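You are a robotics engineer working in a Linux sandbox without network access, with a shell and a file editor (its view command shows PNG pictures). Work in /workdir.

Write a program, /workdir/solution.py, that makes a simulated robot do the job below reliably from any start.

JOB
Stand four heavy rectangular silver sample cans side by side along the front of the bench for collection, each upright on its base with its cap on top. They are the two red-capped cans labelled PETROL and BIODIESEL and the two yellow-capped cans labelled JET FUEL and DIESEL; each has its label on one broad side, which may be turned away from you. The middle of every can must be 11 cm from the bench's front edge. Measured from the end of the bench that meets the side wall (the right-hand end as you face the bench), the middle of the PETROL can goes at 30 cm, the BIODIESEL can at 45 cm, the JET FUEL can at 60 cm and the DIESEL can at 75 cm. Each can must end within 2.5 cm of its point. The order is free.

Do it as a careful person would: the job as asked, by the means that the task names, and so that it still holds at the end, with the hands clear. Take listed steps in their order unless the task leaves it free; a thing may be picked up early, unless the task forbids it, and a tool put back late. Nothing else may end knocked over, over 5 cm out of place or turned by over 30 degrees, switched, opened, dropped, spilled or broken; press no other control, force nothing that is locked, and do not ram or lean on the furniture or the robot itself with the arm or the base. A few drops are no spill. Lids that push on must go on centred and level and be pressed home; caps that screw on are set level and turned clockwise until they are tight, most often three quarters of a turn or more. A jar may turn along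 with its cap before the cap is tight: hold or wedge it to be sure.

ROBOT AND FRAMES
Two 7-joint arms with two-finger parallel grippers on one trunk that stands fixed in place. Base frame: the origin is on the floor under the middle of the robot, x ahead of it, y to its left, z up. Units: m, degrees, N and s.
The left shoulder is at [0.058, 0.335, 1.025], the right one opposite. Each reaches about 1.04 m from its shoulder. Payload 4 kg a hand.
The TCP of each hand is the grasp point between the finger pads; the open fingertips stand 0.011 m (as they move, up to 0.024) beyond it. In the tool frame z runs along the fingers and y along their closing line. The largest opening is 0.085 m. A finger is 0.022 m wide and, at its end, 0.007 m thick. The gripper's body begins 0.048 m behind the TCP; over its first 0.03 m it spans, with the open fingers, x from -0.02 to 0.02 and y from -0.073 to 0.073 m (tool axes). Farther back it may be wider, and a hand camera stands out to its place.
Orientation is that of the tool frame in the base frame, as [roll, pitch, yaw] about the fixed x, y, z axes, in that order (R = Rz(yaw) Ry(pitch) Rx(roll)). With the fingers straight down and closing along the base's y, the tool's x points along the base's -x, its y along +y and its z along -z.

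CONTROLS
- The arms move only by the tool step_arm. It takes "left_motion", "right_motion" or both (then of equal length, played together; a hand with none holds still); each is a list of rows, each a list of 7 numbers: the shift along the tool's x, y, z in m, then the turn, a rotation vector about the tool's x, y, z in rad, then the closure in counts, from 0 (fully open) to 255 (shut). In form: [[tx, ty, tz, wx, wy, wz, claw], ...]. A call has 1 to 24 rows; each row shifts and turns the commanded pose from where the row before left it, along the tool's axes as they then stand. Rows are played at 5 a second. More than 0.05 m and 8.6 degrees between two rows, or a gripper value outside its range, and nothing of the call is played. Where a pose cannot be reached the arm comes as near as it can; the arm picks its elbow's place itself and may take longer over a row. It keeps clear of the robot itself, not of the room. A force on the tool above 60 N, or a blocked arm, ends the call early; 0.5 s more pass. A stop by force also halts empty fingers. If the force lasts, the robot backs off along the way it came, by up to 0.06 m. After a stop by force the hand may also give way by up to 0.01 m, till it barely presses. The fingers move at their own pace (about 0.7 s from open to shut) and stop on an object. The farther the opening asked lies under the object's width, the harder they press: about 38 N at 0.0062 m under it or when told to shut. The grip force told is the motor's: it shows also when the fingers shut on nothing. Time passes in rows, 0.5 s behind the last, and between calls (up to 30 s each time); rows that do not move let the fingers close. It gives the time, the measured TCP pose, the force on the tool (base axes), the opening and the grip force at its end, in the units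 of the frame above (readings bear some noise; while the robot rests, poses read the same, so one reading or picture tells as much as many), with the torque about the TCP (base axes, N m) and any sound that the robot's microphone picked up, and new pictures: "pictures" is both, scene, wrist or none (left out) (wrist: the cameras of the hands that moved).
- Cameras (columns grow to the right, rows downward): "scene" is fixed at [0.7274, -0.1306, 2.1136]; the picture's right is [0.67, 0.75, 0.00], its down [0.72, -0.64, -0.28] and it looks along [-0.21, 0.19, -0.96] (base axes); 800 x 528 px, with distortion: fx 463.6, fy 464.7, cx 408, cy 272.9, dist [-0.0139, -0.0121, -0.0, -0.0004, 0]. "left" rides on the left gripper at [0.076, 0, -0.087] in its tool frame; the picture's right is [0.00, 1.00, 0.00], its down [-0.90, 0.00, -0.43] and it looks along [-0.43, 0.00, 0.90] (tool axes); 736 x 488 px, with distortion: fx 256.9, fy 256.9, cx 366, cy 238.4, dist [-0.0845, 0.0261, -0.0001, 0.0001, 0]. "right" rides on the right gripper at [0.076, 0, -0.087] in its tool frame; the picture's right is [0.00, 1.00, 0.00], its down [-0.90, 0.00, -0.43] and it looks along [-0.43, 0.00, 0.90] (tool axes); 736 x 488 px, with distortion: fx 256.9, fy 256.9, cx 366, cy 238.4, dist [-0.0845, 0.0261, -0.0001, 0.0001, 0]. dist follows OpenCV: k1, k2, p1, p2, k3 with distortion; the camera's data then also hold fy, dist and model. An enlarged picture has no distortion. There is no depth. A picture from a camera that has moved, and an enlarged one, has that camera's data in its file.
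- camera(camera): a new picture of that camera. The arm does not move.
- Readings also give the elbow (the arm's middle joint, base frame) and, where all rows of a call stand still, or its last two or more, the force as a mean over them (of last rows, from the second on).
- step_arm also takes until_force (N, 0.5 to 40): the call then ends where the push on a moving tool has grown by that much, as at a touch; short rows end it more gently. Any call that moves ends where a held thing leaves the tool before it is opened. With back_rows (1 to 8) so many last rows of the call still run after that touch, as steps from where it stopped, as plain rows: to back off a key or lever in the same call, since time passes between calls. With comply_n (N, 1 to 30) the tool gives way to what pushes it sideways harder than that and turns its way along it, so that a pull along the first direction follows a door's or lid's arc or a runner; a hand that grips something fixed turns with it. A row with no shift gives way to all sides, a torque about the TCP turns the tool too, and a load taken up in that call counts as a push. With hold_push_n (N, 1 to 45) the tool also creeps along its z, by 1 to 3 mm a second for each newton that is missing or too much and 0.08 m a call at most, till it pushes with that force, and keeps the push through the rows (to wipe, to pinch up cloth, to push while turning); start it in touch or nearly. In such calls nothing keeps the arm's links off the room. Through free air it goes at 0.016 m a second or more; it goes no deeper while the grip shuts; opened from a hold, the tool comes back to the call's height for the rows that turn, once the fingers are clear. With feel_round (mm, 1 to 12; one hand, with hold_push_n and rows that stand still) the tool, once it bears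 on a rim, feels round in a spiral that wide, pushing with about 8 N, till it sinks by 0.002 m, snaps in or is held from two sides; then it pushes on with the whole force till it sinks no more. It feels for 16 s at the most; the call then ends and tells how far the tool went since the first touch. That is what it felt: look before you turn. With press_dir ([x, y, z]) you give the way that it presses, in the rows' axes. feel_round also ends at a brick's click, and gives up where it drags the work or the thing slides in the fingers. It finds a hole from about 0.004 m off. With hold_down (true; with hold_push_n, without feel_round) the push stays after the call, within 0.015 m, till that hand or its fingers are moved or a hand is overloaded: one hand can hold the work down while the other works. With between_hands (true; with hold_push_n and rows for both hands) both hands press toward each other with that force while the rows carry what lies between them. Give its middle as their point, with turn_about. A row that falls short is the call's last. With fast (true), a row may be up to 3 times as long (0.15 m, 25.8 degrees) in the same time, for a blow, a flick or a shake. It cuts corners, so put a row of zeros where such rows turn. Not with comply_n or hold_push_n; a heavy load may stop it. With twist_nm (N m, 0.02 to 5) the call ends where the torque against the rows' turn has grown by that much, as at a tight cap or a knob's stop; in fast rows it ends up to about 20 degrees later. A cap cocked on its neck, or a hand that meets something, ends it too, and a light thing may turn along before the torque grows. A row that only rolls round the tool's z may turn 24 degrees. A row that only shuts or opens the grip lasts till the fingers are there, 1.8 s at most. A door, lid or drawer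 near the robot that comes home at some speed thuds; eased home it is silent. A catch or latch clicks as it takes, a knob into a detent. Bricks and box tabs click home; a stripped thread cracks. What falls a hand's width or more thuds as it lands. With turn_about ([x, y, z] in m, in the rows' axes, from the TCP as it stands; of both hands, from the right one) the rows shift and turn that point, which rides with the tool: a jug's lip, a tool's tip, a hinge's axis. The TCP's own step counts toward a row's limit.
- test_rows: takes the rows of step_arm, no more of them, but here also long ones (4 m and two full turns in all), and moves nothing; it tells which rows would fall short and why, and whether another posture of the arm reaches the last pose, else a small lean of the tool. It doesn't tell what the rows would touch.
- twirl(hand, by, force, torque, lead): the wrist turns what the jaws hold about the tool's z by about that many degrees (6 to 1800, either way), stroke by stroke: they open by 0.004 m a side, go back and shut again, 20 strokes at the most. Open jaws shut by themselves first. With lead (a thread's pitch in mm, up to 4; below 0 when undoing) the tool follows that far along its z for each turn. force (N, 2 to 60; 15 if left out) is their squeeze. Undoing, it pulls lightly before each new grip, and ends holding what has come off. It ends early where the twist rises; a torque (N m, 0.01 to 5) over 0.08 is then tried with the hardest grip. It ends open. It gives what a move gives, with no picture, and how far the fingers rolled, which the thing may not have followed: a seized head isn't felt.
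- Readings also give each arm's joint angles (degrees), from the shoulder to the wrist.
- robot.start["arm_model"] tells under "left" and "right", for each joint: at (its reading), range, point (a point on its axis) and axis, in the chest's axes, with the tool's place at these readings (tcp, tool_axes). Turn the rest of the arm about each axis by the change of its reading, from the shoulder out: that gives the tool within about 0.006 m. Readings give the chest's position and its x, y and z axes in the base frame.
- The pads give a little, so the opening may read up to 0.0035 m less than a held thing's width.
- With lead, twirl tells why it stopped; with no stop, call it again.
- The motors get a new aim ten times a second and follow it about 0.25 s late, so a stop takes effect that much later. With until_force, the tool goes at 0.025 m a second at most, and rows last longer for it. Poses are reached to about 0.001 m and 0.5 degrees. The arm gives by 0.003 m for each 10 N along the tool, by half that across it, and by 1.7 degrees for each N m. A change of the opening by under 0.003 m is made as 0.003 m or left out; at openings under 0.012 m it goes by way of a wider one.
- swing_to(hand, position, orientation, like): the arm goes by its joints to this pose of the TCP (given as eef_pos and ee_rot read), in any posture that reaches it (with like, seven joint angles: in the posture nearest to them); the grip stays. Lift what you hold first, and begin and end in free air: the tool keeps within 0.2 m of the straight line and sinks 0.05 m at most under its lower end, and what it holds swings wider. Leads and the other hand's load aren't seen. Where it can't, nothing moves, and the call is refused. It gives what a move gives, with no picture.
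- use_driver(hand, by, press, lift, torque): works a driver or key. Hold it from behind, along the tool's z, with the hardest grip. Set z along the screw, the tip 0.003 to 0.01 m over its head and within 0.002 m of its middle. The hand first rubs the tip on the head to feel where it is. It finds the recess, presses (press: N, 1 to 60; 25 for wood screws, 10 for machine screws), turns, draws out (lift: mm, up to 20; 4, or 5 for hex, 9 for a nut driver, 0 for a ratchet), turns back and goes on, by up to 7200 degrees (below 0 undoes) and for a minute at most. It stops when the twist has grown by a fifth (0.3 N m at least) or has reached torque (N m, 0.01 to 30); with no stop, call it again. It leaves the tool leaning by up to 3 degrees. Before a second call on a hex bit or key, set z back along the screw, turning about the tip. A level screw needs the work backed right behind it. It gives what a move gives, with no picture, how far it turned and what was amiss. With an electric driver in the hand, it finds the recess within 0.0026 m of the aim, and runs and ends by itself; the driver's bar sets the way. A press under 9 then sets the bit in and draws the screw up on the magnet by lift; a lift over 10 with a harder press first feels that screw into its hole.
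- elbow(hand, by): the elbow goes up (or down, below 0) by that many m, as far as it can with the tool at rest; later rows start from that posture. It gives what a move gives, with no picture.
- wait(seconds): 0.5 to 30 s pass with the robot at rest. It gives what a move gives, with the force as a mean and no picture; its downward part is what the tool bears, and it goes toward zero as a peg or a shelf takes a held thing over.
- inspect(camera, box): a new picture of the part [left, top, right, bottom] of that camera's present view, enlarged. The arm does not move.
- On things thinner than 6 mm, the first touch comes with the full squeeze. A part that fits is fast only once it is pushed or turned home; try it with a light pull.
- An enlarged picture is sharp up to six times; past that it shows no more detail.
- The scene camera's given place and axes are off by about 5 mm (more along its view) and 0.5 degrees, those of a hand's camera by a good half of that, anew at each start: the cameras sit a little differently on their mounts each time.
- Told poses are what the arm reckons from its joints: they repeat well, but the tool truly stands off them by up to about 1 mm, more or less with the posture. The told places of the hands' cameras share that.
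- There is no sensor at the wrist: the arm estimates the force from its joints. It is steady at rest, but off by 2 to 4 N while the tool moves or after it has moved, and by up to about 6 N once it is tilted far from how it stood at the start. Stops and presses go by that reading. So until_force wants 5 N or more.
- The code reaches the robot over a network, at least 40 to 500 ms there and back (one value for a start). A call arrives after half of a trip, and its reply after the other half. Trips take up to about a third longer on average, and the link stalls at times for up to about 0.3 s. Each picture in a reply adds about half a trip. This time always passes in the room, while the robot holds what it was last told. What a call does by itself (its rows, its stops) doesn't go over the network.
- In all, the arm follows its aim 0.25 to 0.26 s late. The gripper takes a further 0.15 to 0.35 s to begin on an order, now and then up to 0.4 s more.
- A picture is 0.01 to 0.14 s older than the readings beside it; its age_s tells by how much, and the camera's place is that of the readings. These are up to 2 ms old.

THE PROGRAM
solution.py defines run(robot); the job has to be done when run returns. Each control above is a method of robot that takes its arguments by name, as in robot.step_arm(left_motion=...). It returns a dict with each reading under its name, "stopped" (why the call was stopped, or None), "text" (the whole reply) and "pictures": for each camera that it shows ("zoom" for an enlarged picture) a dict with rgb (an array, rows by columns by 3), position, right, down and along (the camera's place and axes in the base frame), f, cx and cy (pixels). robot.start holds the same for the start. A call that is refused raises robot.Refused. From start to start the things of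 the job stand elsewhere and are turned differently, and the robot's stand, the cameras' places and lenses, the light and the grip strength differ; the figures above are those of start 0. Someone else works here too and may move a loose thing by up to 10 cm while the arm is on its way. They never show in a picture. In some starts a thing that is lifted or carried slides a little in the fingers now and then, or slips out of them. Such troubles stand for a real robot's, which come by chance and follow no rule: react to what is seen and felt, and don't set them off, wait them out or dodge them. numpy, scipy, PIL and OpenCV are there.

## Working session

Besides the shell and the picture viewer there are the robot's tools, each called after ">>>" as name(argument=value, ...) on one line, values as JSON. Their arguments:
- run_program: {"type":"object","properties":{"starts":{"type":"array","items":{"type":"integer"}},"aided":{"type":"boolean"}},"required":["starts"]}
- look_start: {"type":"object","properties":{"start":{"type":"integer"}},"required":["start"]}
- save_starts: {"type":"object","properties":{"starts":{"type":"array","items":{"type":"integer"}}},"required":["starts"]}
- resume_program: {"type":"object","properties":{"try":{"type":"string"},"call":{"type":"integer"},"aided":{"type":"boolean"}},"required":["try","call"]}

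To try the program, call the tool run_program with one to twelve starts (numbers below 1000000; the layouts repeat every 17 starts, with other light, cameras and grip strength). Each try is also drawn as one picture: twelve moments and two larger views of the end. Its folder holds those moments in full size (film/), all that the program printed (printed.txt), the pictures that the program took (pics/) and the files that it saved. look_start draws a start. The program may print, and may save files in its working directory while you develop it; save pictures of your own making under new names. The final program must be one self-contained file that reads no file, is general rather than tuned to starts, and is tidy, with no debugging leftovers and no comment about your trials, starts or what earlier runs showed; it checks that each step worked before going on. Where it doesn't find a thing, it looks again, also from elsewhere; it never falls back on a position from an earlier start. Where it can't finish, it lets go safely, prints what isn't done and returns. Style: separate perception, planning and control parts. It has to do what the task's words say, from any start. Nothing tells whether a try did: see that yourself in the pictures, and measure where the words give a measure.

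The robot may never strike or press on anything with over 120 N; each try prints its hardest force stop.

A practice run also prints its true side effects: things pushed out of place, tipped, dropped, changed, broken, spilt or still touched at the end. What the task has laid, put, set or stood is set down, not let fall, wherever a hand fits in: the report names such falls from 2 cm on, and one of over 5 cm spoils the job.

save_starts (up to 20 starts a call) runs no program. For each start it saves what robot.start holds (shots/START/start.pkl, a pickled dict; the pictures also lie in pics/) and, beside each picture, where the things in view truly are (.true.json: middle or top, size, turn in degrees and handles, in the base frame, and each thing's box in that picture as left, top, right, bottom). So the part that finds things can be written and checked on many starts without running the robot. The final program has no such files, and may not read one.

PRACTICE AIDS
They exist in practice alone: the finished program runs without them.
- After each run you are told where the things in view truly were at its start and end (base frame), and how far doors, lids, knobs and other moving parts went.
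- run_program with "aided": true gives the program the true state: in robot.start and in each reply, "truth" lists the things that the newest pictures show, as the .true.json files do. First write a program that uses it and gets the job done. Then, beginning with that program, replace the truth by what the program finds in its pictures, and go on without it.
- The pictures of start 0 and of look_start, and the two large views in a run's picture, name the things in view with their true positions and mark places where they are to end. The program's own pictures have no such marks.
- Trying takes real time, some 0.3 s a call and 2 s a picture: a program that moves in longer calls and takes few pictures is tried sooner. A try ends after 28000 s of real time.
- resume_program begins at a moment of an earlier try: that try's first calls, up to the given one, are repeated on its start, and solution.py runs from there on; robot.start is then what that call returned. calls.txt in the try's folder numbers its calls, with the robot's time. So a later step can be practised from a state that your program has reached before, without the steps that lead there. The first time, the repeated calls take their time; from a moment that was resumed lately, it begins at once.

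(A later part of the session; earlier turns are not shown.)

```bash
cd /workdir; wc -l dev/src/*; grep -v "step_arm  \|swing_to\|inspect\|things\|^    [A-Z]" runs/010_start0/log.txt | cut -c1-260 | head -120
```

```text
   40 dev/src/00_head.py
  146 dev/src/10_geometry.py
  113 dev/src/20_view.py
   44 dev/src/21_bench.py
  117 dev/src/22_cans.py
   52 dev/src/23_things.py
   59 dev/src/24_labels.py
   46 dev/src/25_world.py
  145 dev/src/30_arm.py
   56 dev/src/31_grips.py
  192 dev/src/32_plan.py
  103 dev/src/40_control.py
   70 dev/src/41_survey.py
   95 dev/src/42_carry.py
   42 dev/src/50_job.py
 1320 total
LOOK True bench [ 0.4532 -0.5014] 0.25 stray 0.0
MOVE JET FUEL right body az60>90 t40 len0.17 tight0.043 gain1.27 end [ 0.5605  0.0991 -1.5692]
  14 57.3 step_arm r rows13 [0.6513, -0.0767, 1.2258] [-180.0, -40.4, 59.9] F[-0.2, 0.4, -0.7] T[-0.02, -0.12, 0.16] w0.0851/0.2 q[13, 26, 7, 52, -35, 76, 54] ['scene', 'right']  
      truth [([0.706, 0.334, 1.092], -70, 0), ([0.724, -0.231, 1.092], -175, 0), ([0.686, -0.017, 1.092], -120, 0), ([0.819, -0.056, 1.092], -92, 0)]
  15 62.6 step_arm r rows6 [0.6812, -0.0272, 1.1543] [-179.9, -39.9, 59.9] F[0.8, 0.3, 1.0] T[-0.26, -0.02, 0.23] w0.0851/0.1 q[17, 32, 6, 56, -35, 66, 54] ['scene', 'right']  
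      truth [([0.706, 0.334, 1.092], -70, 0), ([0.724, -0.231, 1.092], -175, 0), ([0.686, -0.017, 1.092], -120, 0), ([0.819, -0.056, 1.092], -92, 0)]
  ok reach [ 0.6869 -0.0168] -119.9
  16 64.7 wait r rows0 [0.6812, -0.0272, 1.1542] [-179.9, -39.9, 59.8] F[0.8, 0.4, 1.0] T[-0.26, -0.01, 0.22] w0.0851/0.1 q[17, 32, 6, 56, -35, 66, 54] []  
  17 66.7 step_arm r rows1 [0.6808, -0.0271, 1.1544] [-179.8, -40.0, 60.0] F[-0.6, 0.1, 2.7] T[0.16, -0.27, 0.38] w0.07/37.8 q[17, 32, 6, 56, -35, 66, 54] []  
  18 68.3 step_arm r rows4 [0.6815, -0.0274, 1.1714] [-179.7, -39.6, 59.8] F[1.4, -1.8, -9.3] T[0.06, 0.11, 0.3] w0.07/37.6 q[17, 32, 6, 52, -34, 70, 52] []  
  19 69.7 wait r rows0 [0.6815, -0.0271, 1.1713] [-179.7, -39.7, 59.8] F[1.5, -1.6, -9.4] T[0.04, 0.13, 0.31] w0.07/37.9 q[17, 32, 6, 52, -34, 70, 52] []  
  ok pick_up [ 0.6869 -0.0168] -119.9
  20 78.1 step_arm r rows17 [0.5604, 0.0872, 1.1701] [179.6, -39.9, 90.5] F[0.2, 0.4, -10.6] T[-0.15, -0.3, 0.15] w0.07/37.4 q[22, 34, -3, 51, -35, 79, 68] ['scene']  
      truth [([0.706, 0.334, 1.092], -70, 0), ([0.724, -0.231, 1.092], -175, 0), ([0.561, 0.098, 1.105], -90, 0), ([0.819, -0.056, 1.092], -92, 0)]
  21 79.5 wait r rows0 [0.5603, 0.0872, 1.1702] [179.6, -39.9, 90.4] F[0.1, 0.4, -10.4] T[-0.16, -0.3, 0.14] w0.07/37.7 q[22, 34, -3, 51, -35, 79, 68] []  
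  ok carry [0.5603 0.0992] -89.8
  22 81.6 step_arm r rows7 [0.5605, 0.0862, 1.1578] [179.7, -40.3, 90.3] F[1.9, 0.3, -5.5] T[-0.17, 0.08, 0.26] w0.07/38.0 q[22, 33, -3, 54, -36, 77, 69] [] stopped in row 7 (right hand): the force on the tool changed by as much as was asked; the commanded pos
  23 82.8 wait r rows0 [0.5605, 0.0865, 1.1579] [179.7, -40.3, 90.4] F[1.6, 0.4, -6.5] T[-0.21, 0.07, 0.28] w0.07/36.9 q[22, 33, -3, 53, -35, 77, 69] []  
  24 84.3 step_arm r rows4 [0.5607, 0.0866, 1.1577] [179.8, -40.4, 90.3] F[1.9, -0.4, -4.9] T[-0.05, 0.07, 0.33] w0.07/37.4 q[22, 34, -3, 53, -35, 77, 69] [] stopped in row 4 (right hand): the force on the tool changed by as much as was asked; the commanded po
  25 85.5 wait r rows0 [0.5607, 0.0866, 1.1581] [179.7, -40.3, 90.3] F[1.6, -0.2, -6.3] T[-0.13, 0.05, 0.31] w0.07/37.8 q[22, 34, -3, 53, -35, 77, 69] []  
  26 86.9 step_arm r rows4 [0.5609, 0.0865, 1.1579] [179.8, -40.4, 90.3] F[1.0, -0.1, -5.1] T[0.0, 0.09, 0.23] w0.07/37.6 q[22, 34, -4, 53, -35, 77, 69] [] stopped in row 3 (right hand): the force on the tool changed by as much as was asked; the commanded pose
  27 88.2 wait r rows0 [0.5608, 0.0867, 1.1581] [179.8, -40.3, 90.3] F[0.7, 0.0, -6.5] T[-0.06, 0.08, 0.22] w0.07/37.7 q[22, 34, -4, 53, -35, 77, 69] []  
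  28 90.2 step_arm r rows1 [0.5607, 0.0871, 1.1572] [179.3, -40.0, 90.6] F[0.3, 0.5, 0.8] T[-0.26, -0.22, 0.12] w0.0851/0.1 q[22, 33, -3, 54, -35, 77, 69] []  
  ok put_down [0.5603 0.0992] -89.8
  29 92.3 step_arm r rows6 [0.5608, 0.0288, 1.2262] [179.3, -40.0, 90.6] F[1.4, 0.2, -0.8] T[-0.03, 0.04, 0.23] w0.0851/0.1 q[16, 32, -4, 44, -35, 89, 67] []  
  30 96.5 step_arm r rows17 [0.4005, -0.3298, 1.3708] [-179.8, -44.8, 0.0] F[2.4, 0.9, 1.0] T[-0.1, 0.42, 0.01] w0.0851/0.1 q[-13, -20, -5, 77, -7, 78, 6] []  
  ok withdraw [0.5603 0.0992] -89.8
LOOK True bench [ 0.4532 -0.5014] 0.25 stray 0.0
MOVE PETROL right body az5>5 t30 len0.17 tight0.042 gain1.07 end [ 0.5618 -0.2009 -3.0542]
  38 122.5 step_arm r rows10 [0.6679, -0.2338, 1.2323] [-179.8, -30.0, 4.8] F[2.3, -0.7, 2.0] T[0.0, 0.32, 0.18] w0.0851/0.0 q[6, 22, -7, 52, 6, 76, -7] ['scene', 'right']  
      truth [([0.706, 0.334, 1.092], -70, 0), ([0.724, -0.231, 1.092], -175, 0), ([0.561, 0.098, 1.092], -90, 0), ([0.819, -0.056, 1.092], -92, 0)]
  39 127.9 step_arm r rows6 [0.713, -0.2321, 1.1517] [-179.8, -30.0, 5.3] F[0.9, 0.6, 1.8] T[-0.2, 0.28, 0.1] w0.0851/0.0 q[6, 27, -7, 59, 6, 64, -7] ['scene', 'right']  
      truth [([0.706, 0.334, 1.092], -70, 0), ([0.724, -0.231, 1.092], -175, 0), ([0.561, 0.098, 1.092], -90, 0), ([0.819, -0.056, 1.092], -92, 0)]
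  ok reach [ 0.7245 -0.2306] -174.9
  40 129.8 wait r rows0 [0.7129, -0.232, 1.1521] [-179.8, -30.0, 5.3] F[0.9, 0.7, 1.6] T[-0.21, 0.27, 0.09] w0.0851/0.2 q[6, 27, -7, 59, 6, 64, -7] []  
  41 131.8 step_arm r rows1 [0.7128, -0.2321, 1.1521] [-179.8, -30.0, 5.3] F[0.2, -0.7, 1.9] T[-0.06, 0.21, 0.25] w0.07/37.6 q[6, 27, -7, 59, 6, 64, -7] []  
  42 134.1 step_arm r rows4 [0.7131, -0.2315, 1.1718] [-179.8, -29.8, 5.3] F[2.8, 0.3, -8.7] T[-0.1, 0.36, 0.0] w0.07/37.5 q[6, 28, -7, 54, 6, 68, -6] []  
  43 135.3 wait r rows0 [0.7131, -0.2316, 1.1716] [-179.8, -29.8, 5.3] F[2.7, 0.2, -8.5] T[-0.09, 0.36, 0.0] w0.07/37.0 q[6, 28, -7, 54, 6, 68, -6] []  
  ok pick_up [ 0.7245 -0.2306] -174.9
  44 137.6 step_arm r rows14 [0.6854, -0.2315, 1.1708] [179.8, -30.8, 5.1] F[1.8, -0.9, -0.2] T[0.04, 0.19, 0.17] w0.0713/0.3 q[6, 23, -7, 63, 7, 64, -8] ['scene'] stopped in row 4 (right hand): the force on the tool changed by as much as was asked; the comman
      truth [([0.706, 0.334, 1.092], -70, 0), ([0.699, -0.231, 1.092], -178, 0), ([0.561, 0.098, 1.092], -90, 0), ([0.819, -0.056, 1.092], -92, 0)]
  45 139.0 wait r rows0 [0.6852, -0.2315, 1.1706] [179.9, -30.8, 4.9] F[3.2, -1.3, 5.6] T[0.49, 0.61, 0.16] w0.0708/37.4 q[6, 23, -7, 63, 7, 64, -8] []  
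!! carry Trouble('the can no longer hangs free in the fingers')
  46 140.5 step_arm r rows7 [0.6851, -0.2315, 1.1706] [-179.9, -30.8, 4.5] F[3.0, -1.4, 1.8] T[0.42, 0.33, 0.12] w0.0704/38.0 q[6, 23, -6, 63, 7, 64, -9] [] stopped in row 4 (right hand): the force on the tool changed by as much as was asked; the commanded pos
  47 141.8 wait r rows0 [0.6853, -0.2315, 1.1707] [-180.0, -30.4, 4.8] F[3.2, -0.6, 0.4] T[0.11, 0.28, 0.05] w0.0704/38.3 q[6, 23, -7, 62, 7, 64, -8] []  
  48 143.8 step_arm r rows1 [0.6851, -0.2314, 1.1694] [-180.0, -30.4, 4.8] F[2.3, 0.5, 0.4] T[-0.14, 0.28, 0.13] w0.0851/0.0 q[6, 23, -7, 63, 7, 64, -8] []  
  ok put_down [ 0.6974 -0.2305] -175.0
  49 145.7 step_arm r rows6 [0.6398, -0.2349, 1.2479] [-180.0, -30.4, 4.8] F[2.8, 0.8, 0.0] T[-0.06, 0.22, 0.07] w0.0851/0.0 q[7, 18, -7, 55, 6, 76, -8] []  
  50 148.8 step_arm r rows8 [0.4025, -0.3297, 1.3697] [180.0, -44.9, 0.2] F[2.0, -0.2, 1.9] T[-0.14, 0.45, 0.2] w0.0851/0.0 q[2, -20, 1, 78, 1, 77, 0] []  
  ok withdraw [ 0.6974 -0.2305] -175.0
LOOK True bench [ 0.4532 -0.5014] 0.25 stray 0.0
MOVE PETROL right body az3>3 t20 len0.14 tight0.067 gain1.04 end [ 0.5618 -0.2009 -3.0912]
  57 174.3 step_arm r rows10 [0.6566, -0.2325, 1.2344] [-180.0, -19.7, 3.0] F[3.0, -2.0, -0.7] T[0.1, 0.34, 0.17] w0.0851/0.0 q[8, 32, -9, 31, 9, 98, -9] ['scene', 'right']  
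      truth [([0.706, 0.334, 1.092], -70, 0), ([0.699, -0.231, 1.092], -177, 0), ([0.561, 0.098, 1.092], -90, 0), ([0.819, -0.056, 1.092], -92, 0)]
  58 179.6 step_arm r rows6 [0.6867, -0.2316, 1.1491] [-180.0, -19.7, 2.9] F[0.7, 0.6, -0.8] T[-0.14, 0.02, -0.03] w0.0851/0.1 q[6, 32, -9, 47, 9, 81, -10] ['scene', 'right']  
      truth [([0.706, 0.334, 1.092], -70, 0), ([0.699, -0.231, 1.092], -177, 0), ([0.561, 0.098, 1.092], -90, 0), ([0.819, -0.056, 1.092], -92, 0)]
  ok reach [ 0.6988 -0.231 ] -176.9
  59 181.5 wait r rows0 [0.6866, -0.2315, 1.15] [-180.0, -19.8, 2.9] F[0.6, 0.1, -0.7] T[0.04, -0.03, 0.06] w0.0851/0.0 q[6, 32, -10, 47, 9, 81, -10] []  
  60 183.4 step_arm r rows1 [0.6869, -0.2312, 1.1513] [-179.8, -20.3, 2.9] F[1.6, -0.5, 2.8] T[-0.09, 0.23, 0.13] w0.07/37.1 q[6, 32, -10, 48, 8, 81, -10] []  
  61 185.7 step_arm r rows4 [0.6865, -0.2323, 1.1693] [-179.8, -19.9, 2.9] F[0.7, -0.1, -9.2] T[-0.06, 0.22, 0.03] w0.07/37.7 q[6, 33, -9, 43, 8, 85, -9] []  
  62 186.9 wait r rows0 [0.6865, -0.2318, 1.1697] [-179.8, -19.9, 2.9] F[1.3, -0.9, -9.5] T[0.0, 0.22, 0.06] w0.07/37.2 q[6, 33, -9, 42, 8, 85, -9] []  
  ok pick_up [ 0.6988 -0.231 ] -176.9
  63 193.5 step_arm r rows11 [0.55, -0.2016, 1.1649] [179.8, -20.0, 3.1] F[0.3, 0.1, -9.1] T[-0.05, 0.05, 0.12] w0.07/37.6 q[9, 13, -11, 74, 9, 75, -18] ['scene']  
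      truth [([0.706, 0.334, 1.092], -70, 0), ([0.562, -0.201, 1.106], -177, 0), ([0.561, 0.098, 1.092], -90, 0), ([0.819, -0.056, 1.092], -92, 0)]
  64 194.8 wait r rows0 [0.5502, -0.2019, 1.165] [179.8, -20.1, 3.0] F[0.7, 0.2, -8.7] T[-0.06, 0.07, 0.13] w0.07/37.5 q[9, 13, -11, 74, 9, 75, -18] []  
  ok carry [ 0.562 -0.201] -177.0
  65 197.1 step_arm r rows6 [0.5505, -0.2024, 1.1513] [-179.9, -20.3, 2.9] F[2.7, 0.3, -6.3] T[-0.21, 0.42, 0.03] w0.07/37.3 q[9, 12, -11, 77, 8, 72, -18] [] stopped in row 6 (right hand): the force on the tool changed by as much as was asked; the commanded po
  66 198.3 wait r rows0 [0.5502, -0.2017, 1.1514] [179.8, -20.4, 3.0] F[1.8, -0.7, -5.5] T[0.07, 0.37, 0.14] w0.07/37.6 q[9, 12, -11, 77, 9, 72, -18] []  
  67 200.6 step_arm r rows1 [0.5501, -0.2016, 1.1503] [179.8, -20.4, 3.0] F[2.6, -0.3, 0.6] T[0.07, 0.3, 0.17] w0.0851/0.1 q[9, 12, -11, 77, 9, 71, -18] []  
  ok put_down [ 0.562 -0.201] -177.0
  68 202.6 step_arm r rows6 [0.5194, -0.2025, 1.2354] [179.8, -20.5, 3.1] F[1.7, 0.3, 1.0] T[-0.07, 0.3, -0.06] w0.0851/0.2 q[10, 10, -11, 64, 8, 86, -17] []  
  69 205.0 step_arm r rows8 [0.3999, -0.3301, 1.3701] [-179.8, -44.5, -0.1] F[2.7, 0.8, 0.3] T[-0.01, 0.44, 0.12] w0.0851/0.0 q[9, -20, 4, 77, 5, 78, -4] []  
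  ok withdraw [ 0.562 -0.201] -177.0
LOOK True bench [ 0.4532 -0.5014] 0.25 stray 0.0
MOVE BIODIESEL right cap(0) az-1>-1 t55 len0.26 tight0.036 gain1.11 end [ 0.5612 -0.0509 -1.5958]
  77 233.0 step_arm r rows13 [0.7524, -0.076, 1.2546] [-179.8, -54.9, -1.5] F[3.3, 0.0, 0.6] T[0.13, 0.37, 0.07] w0.0851/0.1 q[20, 30, -22, 55, 49, 56, -49] ['scene', 'right']  
      truth [([0.706, 0.334, 1.092], -70, 0), ([0.562, -0.202, 1.092], -177, 0), ([0.561, 0.098, 1.092], -90, 0), ([0.819, -0.056, 1.092], -92, 0)]
  78 238.3 step_arm r rows6 [0.811, -0.0818, 1.1836] [179.6, -55.2, -1.0] F[2.8, -0.5, 0.5] T[-0.02, 0.39, 0.32] w0.0851/0.1 q[18, 37, -21, 55, 53, 48, -52] ['scene', 'right']  
      truth [([0.706, 0.334, 1.092], -70, 0), ([0.562, -0.202, 1.092], -177, 0), ([0.561, 0.098, 1.092], -90, 0), ([0.819, -0.056, 1.092], -92, 0)]
  ok reach [ 0.8187 -0.0561] -91.4
  79 240.2 wait r rows0 [0.8111, -0.0818, 1.1844] [179.6, -55.3, -1.0] F[3.0, -1.0, -0.3] T[-0.01, 0.3, 0.28] w0.0851/0.0 q[18, 37, -21, 55, 53, 48, -52] []  
  80 242.4 step_arm r rows1 [0.8099, -0.0809, 1.1873] [179.9, -55.5, -1.4] F[2.3, 0.4, 3.5] T[0.13, 0.25, 0.48] w0.0341/37.4 q[18, 37, -21, 55, 53, 48, -52] []  
  81 244.8 step_arm r rows4 [0.8114, -0.0813, 1.2037] [179.2, -54.9, -0.8] F[3.9, -0.6, -9.9] T[-0.13, 0.41, 0.22] w0.0341/37.3 q[18, 38, -22, 51, 51, 52, -48] []  
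  82 246.1 wait r rows0 [0.8114, -0.0816, 1.2035] [179.1, -54.9, -0.8] F[3.5, -0.6, -8.8] T[-0.11, 0.54, 0.19] w0.0341/37.3 q[18, 38, -22, 51, 51, 52, -48] []  
  ok pick_up [ 0.8187 -0.0561] -91.4
  83 248.2 step_arm r rows16 [0.7877, -0.0777, 1.206] [-179.4, -55.3, -2.0] F[2.9, -1.8, 0.9] T[0.18, 0.34, 0.48] w0.0343/0.2 q[18, 34, -21, 57, 52, 50, -53] ['scene'] stopped in row 3 (right hand): the force on the tool changed by as much as was asked; the co
      truth [([0.706, 0.334, 1.092], -70, 0), ([0.562, -0.202, 1.092], -177, 0), ([0.561, 0.098, 1.092], -90, 0), ([0.795, -0.054, 1.092], -93, 0)]
  84 249.7 wait r rows0 [0.7884, -0.0801, 1.2078] [-179.6, -55.5, -2.0] F[4.2, -2.5, 4.3] T[0.02, 0.39, 0.31] w0.0/27.9 q[18, 34, -21, 57, 52, 50, -52] []  
!! carry Trouble('the can no longer hangs free in the fingers')
  85 252.9 step_arm r rows1 [0.7886, -0.0783, 1.201] [-179.3, -55.1, -1.8] F[2.6, -2.5, 2.7] T[0.19, 0.76, 0.66] w0.0851/0.1 q[18, 34, -21, 57, 52, 49, -53] []  
  ok put_down [ 0.7957 -0.0529] -91.5
  86 255.0 step_arm r rows6 [0.7305, -0.0768, 1.2694] [-179.3, -55.1, -1.8] F[1.9, -0.2, 1.6] T[0.1, 0.49, 0.16] w0.0851/0.0 q[20, 27, -22, 57, 48, 57, -49] []  
  87 258.9 step_arm r rows12 [0.3998, -0.3295, 1.3696] [180.0, -45.0, -0.1] F[2.4, 0.8, 0.8] T[-0.18, 0.41, 0.06] w0.0851/0.1 q[0, -20, 0, 78, 0, 77, 0] []  
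  ok withdraw [ 0.7957 -0.0529] -91.5
LOOK True bench [ 0.4532 -0.5014] 0.25 stray 0.0
MOVE BIODIESEL right cap(0) az-3>-3 t45 len0.23 tight0.038 gain1.04 end [ 0.5612 -0.0509 -1.617 ]
  94 283.6 step_arm r rows13 [0.7266, -0.0724, 1.2556] [179.8, -45.0, -2.4] F[0.5, 0.9, 0.3] T[-0.05, 0.12, 0.04] w0.0851/0.0 q[23, 33, -21, 41, 40, 72, -40] ['scene', 'right']  
      truth [([0.706, 0.334, 1.092], -70, 0), ([0.562, -0.202, 1.092], -177, 0), ([0.561, 0.098, 1.092], -90, 0), ([0.794, -0.055, 1.092], -93, 0)]
  95 289.0 step_arm r rows6 [0.7873, -0.0794, 1.1866] [179.8, -45.0, -2.4] F[2.1, 0.1, 1.2] T[-0.08, 0.41, 0.16] w0.0851/0.1 q[19, 40, -22, 42, 42, 64, -40] ['scene', 'right']  
      truth [([0.706, 0.334, 1.092], -70, 0), ([0.562, -0.202, 1.092], -177, 0), ([0.561, 0.098, 1.092], -90, 0), ([0.794, -0.055, 1.092], -93, 0)]
  ok reach [ 0.7941 -0.0542] -92.7
  96 291.0 wait r rows0 [0.787, -0.079, 1.1868] [179.9, -45.0, -2.4] F[2.2, 0.1, 1.3] T[-0.07, 0.42, 0.18] w0.0851/0.1 q[19, 40, -22, 42, 42, 64, -40] []  
  97 293.2 step_arm r rows1 [0.7864, -0.0789, 1.1893] [-180.0, -45.4, -2.5] F[2.7, -0.2, 4.0] T[-0.11, 0.47, 0.01] w0.0341/37.5 q[19, 40, -22, 42, 42, 64, -41] []  
  98 294.9 step_arm r rows4 [0.7875, -0.0782, 1.2036] [179.4, -44.6, -2.0] F[3.0, -0.4, -9.4] T[-0.15, 0.37, 0.22] w0.0341/38.2 q[20, 41, -22, 36, 42, 68, -38] []  
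  99 296.2 wait r rows0 [0.7871, -0.0786, 1.204] [179.8, -45.0, -2.3] F[3.1, -1.6, -9.4] T[-0.14, 0.54, 0.26] w0.0341/36.8 q[20, 41, -22, 37, 42, 68, -38] []  
  ok pick_up [ 0.7941 -0.0542] -92.7
  100 304.2 step_arm r rows16 [0.6255, -0.0769, 1.2051] [-179.8, -44.8, -3.0] F[2.3, -0.4, -8.7] T[-0.23, 0.44, 0.13] w0.0341/37.7 q[23, 18, -21, 73, 42, 60, -56] ['scene']  
      truth [([0.706, 0.334, 1.092], -70, 0), ([0.562, -0.202, 1.092], -177, 0), ([0.561, 0.098, 1.092], -90, 0), ([0.633, -0.052, 1.108], -93, 0)]
  101 305.6 wait r rows0 [0.6256, -0.0771, 1.2049] [-179.9, -44.8, -3.0] F[2.3, -0.4, -8.6] T[-0.23, 0.46, 0.13] w0.0341/36.9 q[23, 18, -21, 73, 42, 60, -56] []  
  102 309.1 step_arm r rows7 [0.5741, -0.0779, 1.2055] [-179.8, -45.4, -2.5] F[4.1, -0.6, 2.2] T[-0.16, 0.54, 0.15] w0.0352/0.5 q[24, 12, -22, 81, 43, 60, -60] ['scene'] stopped in row 6 (right hand): the force on the tool changed by as much as was asked; the 
      truth [([0.706, 0.334, 1.092], -70, 0), ([0.562, -0.202, 1.092], -177, 0), ([0.561, 0.098, 1.092], -90, 0), ([0.58, -0.054, 1.092], -93, 0)]
  103 310.5 wait r rows0 [0.5736, -0.0779, 1.2041] [-180.0, -45.3, -2.5] F[3.1, -3.2, 2.8] T[-0.07, 0.4, 0.3] w0.0341/36.3 q[24, 12, -22, 81, 43, 60, -60] []  
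!! carry Trouble('the can no longer hangs free in the fingers')
  104 312.0 step_arm r rows7 [0.5735, -0.0777, 1.204] [-179.9, -45.8, -2.5] F[3.1, -1.9, 0.8] T[0.15, 0.28, 0.29] w0.0341/35.7 q[25, 12, -22, 82, 43, 59, -61] [] stopped in row 4 (right hand): the force on the tool changed by as much as was asked; the commande
  105 313.3 wait r rows0 [0.5737, -0.0777, 1.2041] [-180.0, -45.0, -2.5] F[2.5, -2.2, -0.1] T[-0.02, 0.5, 0.23] w0.0341/36.0 q[24, 12, -22, 81, 42, 60, -60] []  
  106 315.8 step_arm r rows1 [0.5739, -0.0772, 1.2028] [-179.9, -44.9, -2.5] F[2.5, 0.3, -0.2] T[0.0, 0.22, 0.14] w0.0851/0.0 q[24, 12, -22, 81, 42, 60, -60] []  
  ok put_down [ 0.5815 -0.0532] -92.4
  107 317.7 step_arm r rows6 [0.5161, -0.0747, 1.2717] [-179.8, -44.9, -2.5] F[2.8, -0.1, 0.4] T[0.03, 0.37, 0.11] w0.0851/0.1 q[28, 7, -24, 75, 40, 72, -57] []  
  108 320.2 step_arm r rows9 [0.3988, -0.3298, 1.3693] [179.9, -45.5, 0.1] F[1.9, 0.3, 1.1] T[0.02, 0.36, 0.09] w0.0851/0.0 q[21, -21, 8, 79, 12, 78, -10] []  
  ok withdraw [ 0.5815 -0.0532] -92.4
```

```bash
cd /workdir; grep -v "step_arm  \|swing_to\|inspect\|things\|^    [A-Z]" runs/010_start0/log.txt | cut -c1-200 | tail -n +121 | grep -v "wait r\|wait l" | sed 's/ T\[[^]]*\]//; s/ q\[[^]]*\]//' | head -70; sed -n 1,22p runs/010_start0/log.txt | cut -c1-150
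```

```text
LOOK True bench [ 0.4532 -0.5014] 0.25 stray 0.0
MOVE BIODIESEL right body az88>88 t30 len0.02 tight0.038 gain0.93 end [ 0.5612 -0.0509 -1.6084]
  116 349.8 step_arm r rows17 [0.5775, -0.1082, 1.2308] [-179.9, -30.0, 88.1] F[-0.2, 2.0, 0.8] w0.0851/0.1 ['scene', 'right']  
      truth [([0.706, 0.334, 1.092], -70, 0), ([0.562, -0.202, 1.092], -177, 0), ([0.561, 0.098, 1.092], -90, 0), ([0.58, -0.053, 1.092], -93, 0)]
  117 355.1 step_arm r rows6 [0.581, -0.0643, 1.1535] [179.7, -30.4, 87.7] F[0.5, 1.9, 0.7] w0.0851/0.0 ['scene', 'right']  
      truth [([0.706, 0.334, 1.092], -70, 0), ([0.562, -0.202, 1.092], -177, 0), ([0.561, 0.098, 1.092], -90, 0), ([0.58, -0.053, 1.092], -93, 0)]
  ok reach [ 0.581  -0.0523] -92.4
  119 359.0 step_arm r rows1 [0.5802, -0.0651, 1.1538] [179.9, -30.4, 87.7] F[-0.3, 2.3, 0.6] w0.07/37.8 []  
  120 360.6 step_arm r rows4 [0.5816, -0.0655, 1.1766] [179.4, -30.4, 87.8] F[3.3, 0.7, 1.6] w0.0708/3.8 []  
!! pick_up Trouble('the can did not come up')
  122 363.1 step_arm r rows8 [0.5815, -0.0656, 1.1762] [179.2, -30.3, 88.1] F[-0.2, -0.6, -1.3] w0.0704/37.9 [] stopped in row 3 (right hand): the 
  124 365.7 step_arm r rows1 [0.581, -0.0645, 1.1763] [179.8, -30.3, 87.6] F[1.7, 1.2, 0.9] w0.0847/0.0 []  
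  ok put_down [ 0.581  -0.0523] -92.4
  125 367.6 step_arm r rows6 [0.5781, -0.1092, 1.254] [179.8, -30.2, 87.6] F[-1.5, 0.5, -0.4] w0.0847/0.1 []  
  126 371.6 step_arm r rows16 [0.4005, -0.33, 1.3705] [179.7, -45.2, 0.1] F[2.0, -0.9, -1.1] w0.0847/0.1 []  
  ok withdraw [ 0.581  -0.0523] -92.4
LOOK True bench [ 0.4532 -0.5014] 0.25 stray 0.0
MOVE BIODIESEL right cap(0) az-1>-1 t35 len0.02 tight0.040 gain0.76 end [ 0.5612 -0.0509 -1.5829]
  133 399.6 step_arm r rows10 [0.5235, -0.0771, 1.2625] [-179.8, -35.3, -0.7] F[2.0, -1.9, 1.4] w0.0847/0.0 ['scene', 'right']  
      truth [([0.706, 0.334, 1.092], -70, 0), ([0.562, -0.202, 1.092], -177, 0), ([0.561, 0.098, 1.092], -90, 0), ([0.582, -0.055, 1.092], -91, 0)]
  134 405.4 step_arm r rows6 [0.5769, -0.0799, 1.1881] [-179.8, -34.6, -0.6] F[2.3, 1.3, 0.4] w0.0847/0.0 ['scene', 'right']  
      truth [([0.706, 0.334, 1.092], -70, 0), ([0.562, -0.202, 1.092], -177, 0), ([0.561, 0.098, 1.092], -90, 0), ([0.582, -0.055, 1.092], -91, 0)]
  ok reach [ 0.5823 -0.0551] -90.7
  136 409.7 step_arm r rows1 [0.5761, -0.0795, 1.1905] [-179.8, -35.0, -0.6] F[4.8, 1.2, 3.1] w0.0341/37.7 []  
  137 412.0 step_arm r rows4 [0.5762, -0.0804, 1.2079] [179.8, -34.7, -0.4] F[2.2, 0.3, -9.4] w0.0341/37.3 []  
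  ok pick_up [ 0.5823 -0.0551] -90.7
  139 415.7 step_arm r rows2 [0.5555, -0.0754, 1.2031] [-179.9, -35.0, -0.7] F[1.8, -1.7, -7.6] w0.0341/37.3 ['scene']  
      truth [([0.706, 0.334, 1.092], -70, 0), ([0.562, -0.202, 1.092], -177, 0), ([0.561, 0.098, 1.092], -90, 0), ([0.562, -0.051, 1.105], -91, 0)]
  ok carry [ 0.5609 -0.0505] -90.6
  141 419.1 step_arm r rows6 [0.5562, -0.0755, 1.1904] [-179.8, -35.0, -0.8] F[2.3, -0.9, -5.1] w0.0341/37.3 [] stopped in row 6 (right hand): the f
  143 422.0 step_arm r rows3 [0.5556, -0.0753, 1.1905] [-179.7, -35.3, -0.9] F[2.8, -1.6, -5.4] w0.0341/37.6 [] stopped in row 3 (right hand): the fo
  145 424.6 step_arm r rows3 [0.5558, -0.075, 1.1905] [-179.7, -35.2, -0.7] F[1.4, 0.9, -5.5] w0.0341/37.6 [] stopped in row 3 (right hand): the for
  147 428.0 step_arm r rows1 [0.556, -0.075, 1.1908] [-179.6, -35.5, -1.1] F[0.0, -0.5, 0.3] w0.0851/0.0 []  
  ok put_down [ 0.5609 -0.0505] -90.6
  148 430.0 step_arm r rows6 [0.5045, -0.0742, 1.2644] [-179.6, -35.4, -1.1] F[2.2, -0.1, 0.6] w0.0851/0.1 []  
  149 432.8 step_arm r rows10 [0.4008, -0.331, 1.3704] [-179.6, -44.7, 0.0] F[3.9, -2.8, -0.3] w0.0851/0.1 []  
  ok withdraw [ 0.5609 -0.0505] -90.6
LOOK True bench [ 0.4532 -0.5014] 0.25 stray 0.0
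MOVE DIESEL left cap(0) az20>-0 t45 len0.16 tight0.031 gain0.86 end [ 0.5639  0.2552 -1.5742]
  156 457.3 step_arm l rows8 [0.6512, 0.2894, 1.2567] [179.6, -44.8, 20.0] F[-1.6, -1.2, 0.8] w0.0851/0.1 ['scene', 'left']  
      truth [([0.706, 0.334, 1.092], -70, 0), ([0.562, -0.202, 1.092], -177, 0), ([0.561, 0.098, 1.092], -90, 0), ([0.562, -0.051, 1.092], -91, 0)]
  157 462.7 step_arm l rows6 [0.708, 0.3093, 1.1851] [-180.0, -45.1, 20.2] F[-0.9, 0.5, 0.8] w0.0851/0.1 ['scene', 'left']  
      truth [([0.706, 0.334, 1.092], -70, 0), ([0.562, -0.202, 1.092], -177, 0), ([0.561, 0.098, 1.092], -90, 0), ([0.562, -0.051, 1.092], -91, 0)]
  ok reach [0.7051 0.3346] -69.9
  159 467.0 step_arm l rows1 [0.7074, 0.3082, 1.1884] [-180.0, -45.3, 20.1] F[-1.1, 1.0, 2.3] w0.0341/37.4 []  
  160 469.5 step_arm l rows4 [0.7076, 0.3086, 1.2091] [-179.9, -45.6, 20.1] F[-1.9, 1.2, -0.2] w0.0/30.6 [] stopped in row 4 (left hand): the held
!! pick_up Trouble('stopped in row 4 (left hand): the held thing left the tool; the commanded pose is now the measured one')
  161 471.3 step_arm l rows1 [0.7075, 0.3088, 1.209] [-179.9, -45.6, 20.1] F[-0.8, 1.4, -0.6] w0.0851/0.0 []  
  ok put_down [0.7051 0.3346] -69.9
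  162 473.2 step_arm l rows6 [0.6533, 0.2889, 1.2784] [-180.0, -45.6, 20.1] F[-0.3, -0.6, -1.9] w0.0851/0.1 []  
  163 476.2 step_arm l rows8 [0.4001, 0.3303, 1.3691] [180.0, -44.8, 0.0] F[0.4, 1.1, -0.5] w0.0851/0.0 []  
  ok withdraw [0.7051 0.3346] -69.9
LOOK True bench [ 0.4532 -0.5014] 0.25 stray 0.0
MOVE DIESEL left cap(0) az21>1 t35 len0.17 tight0.030 gain0.87 end [ 0.5599  0.2491 -1.5597]
  170 500.0 step_arm l rows9 [0.6606, 0.2899, 1.262] [-179.8, -35.4, 20.5] F[-1.0, 0.7, -0.9] w0.0851/0.1 ['scene', 'left']  
      truth [([0.707, 0.333, 1.092], -69, 0), ([0.562, -0.202, 1.092], -177, 0), ([0.561, 0.098, 1.092], -90, 0), ([0.562, -0.051, 1.092], -91, 0)]
  171 505.4 step_arm l rows6 [0.71, 0.3083, 1.1873] [179.9, -35.0, 20.7] F[-2.2, 0.2, 1.8] w0.0851/0.0 ['scene', 'left']  
      truth [([0.707, 0.333, 1.092], -69, 0), ([0.562, -0.202, 1.092], -177, 0), ([0.561, 0.098, 1.092], -90, 0), ([0.562, -0.051, 1.092], -91, 0)]
  ok reach [0.7063 0.3335] -69.2
  173 509.0 step_arm l rows1 [0.7096, 0.3072, 1.1897] [179.7, -34.8, 20.8] F[-0.7, 0.8, 3.6] w0.0341/37.5 []  
  174 511.4 step_arm l rows4 [0.7104, 0.307, 1.2065] [179.9, -34.8, 20.7] F[-0.4, 0.1, -9.9] w0.0341/38.1 []  
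  ok pick_up [0.7063 0.3335] -69.2
  176 521.2 step_arm l rows12 [0.5547, 0.2249, 1.2043] [180.0, -35.0, 0.7] F[1.4, 0.1, -8.5] w0.0341/37.9 ['scene']  
      truth [([0.562, 0.25, 1.107], -89, 1), ([0.562, -0.202, 1.092], -177, 0), ([0.561, 0.098, 1.092], -90, 0), ([0.562, -0.051, 1.092], -91, 0)]
  ok carry [0.5596 0.25  ] -89.3
  178 524.8 step_arm l rows7 [0.5546, 0.225, 1.1902] [-179.9, -35.1, 0.7] F[1.3, -0.6, -4.5] w0.0341/37.9 [] stopped in row 7 (left hand): the forc
  180 527.5 step_arm l rows3 [0.5548, 0.225, 1.1898] [-179.8, -35.0, 0.6] F[0.0, 0.1, -4.3] w0.0341/37.9 [] stopped in row 3 (left hand): the force 
  182 530.1 step_arm l rows3 [0.5545, 0.2247, 1.1899] [-179.8, -35.0, 0.6] F[0.3, -0.3, -3.4] w0.0341/37.9 [] stopped in row 3 (left hand): the forc
  184 532.9 step_arm l rows1 [0.5544, 0.2251, 1.1897] [179.9, -35.1, 0.7] F[0.4, 0.5, 2.2] w0.0851/0.0 []  
  ok put_down [0.5596 0.25  ] -89.3
  1 7.5 swing_to l rows0 [0.3999, 0.3295, 1.3706] [179.8, -44.9, 0.0] F[-1.3, 1.9, 0.3] T[-0.53, -0.02, -0.07] w0.0851/0.0 q[2, -20, 1, 77, 0, 78, 0] 
  2 15.9 swing_to r rows0 [0.3996, -0.3298, 1.3703] [179.7, -45.1, 0.3] F[2.8, -1.3, 1.3] T[0.1, 0.5, 0.25] w0.0851/0.1 q[-1, -20, 0, 78, 0, 77, 1] []
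  3 18.2 step_arm  ['right', 'left']  
  4 21.7 step_arm  ['right', 'left']  
  5 25.5 step_arm  ['right', 'left']  
  6 29.0 step_arm  ['scene']  
  7 36.0 step_arm  []  
  8 None inspect  ['zoom']  
  9 38.6 step_arm  []  
  10 None inspect  ['zoom']  
  11 42.2 step_arm  []  
LOOK True bench [ 0.4532 -0.5014] 0.25 stray 0.0
    BIODIESEL red [ 0.8184 -0.0536] -92 miss 0.257
    PETROL red [ 0.7246 -0.2301] -175 miss 0.165
    JET FUEL yellow [ 0.6859 -0.0156] -120 miss 0.170
    DIESEL yellow [0.704  0.3353] -70 miss 0.168
    things [array([0.8685, 0.3588]), array([0.8684, 0.6238]), array([ 0.8719, -0.2699])]
  12 45.0 swing_to l rows0 [0.3991, 0.3298, 1.3704] [179.9, -44.9, 0.2] F[-0.3, 0.8, 0.2] T[-0.41, -0.04, 0.21] w0.0851/0.1 q[-1, -20, 0, 77, -1, 78, 
  13 46.9 swing_to r rows0 [0.4005, -0.3298, 1.3691] [179.7, -44.8, 0.4] F[1.9, -2.3, 1.6] T[0.23, 0.44, 0.43] w0.0851/0.1 q[0, -20, 0, 77, 0, 78, 1] 
MOVE JET FUEL right body az60>90 t40 len0.17 tight0.043 gain1.27 end [ 0.5605  0.0991 -1.5692]
  14 57.3 step_arm r rows13 [0.6513, -0.0767, 1.2258] [-180.0, -40.4, 59.9] F[-0.2, 0.4, -0.7] T[-0.02, -0.12, 0.16] w0.0851/0.2 q[13, 26, 7, 52, -35,
      truth [([0.706, 0.334, 1.092], -70, 0), ([0.724, -0.231, 1.092], -175, 0), ([0.686, -0.017, 1.092], -120, 0), ([0.819, -0.056, 1.092], -92, 0)]
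```

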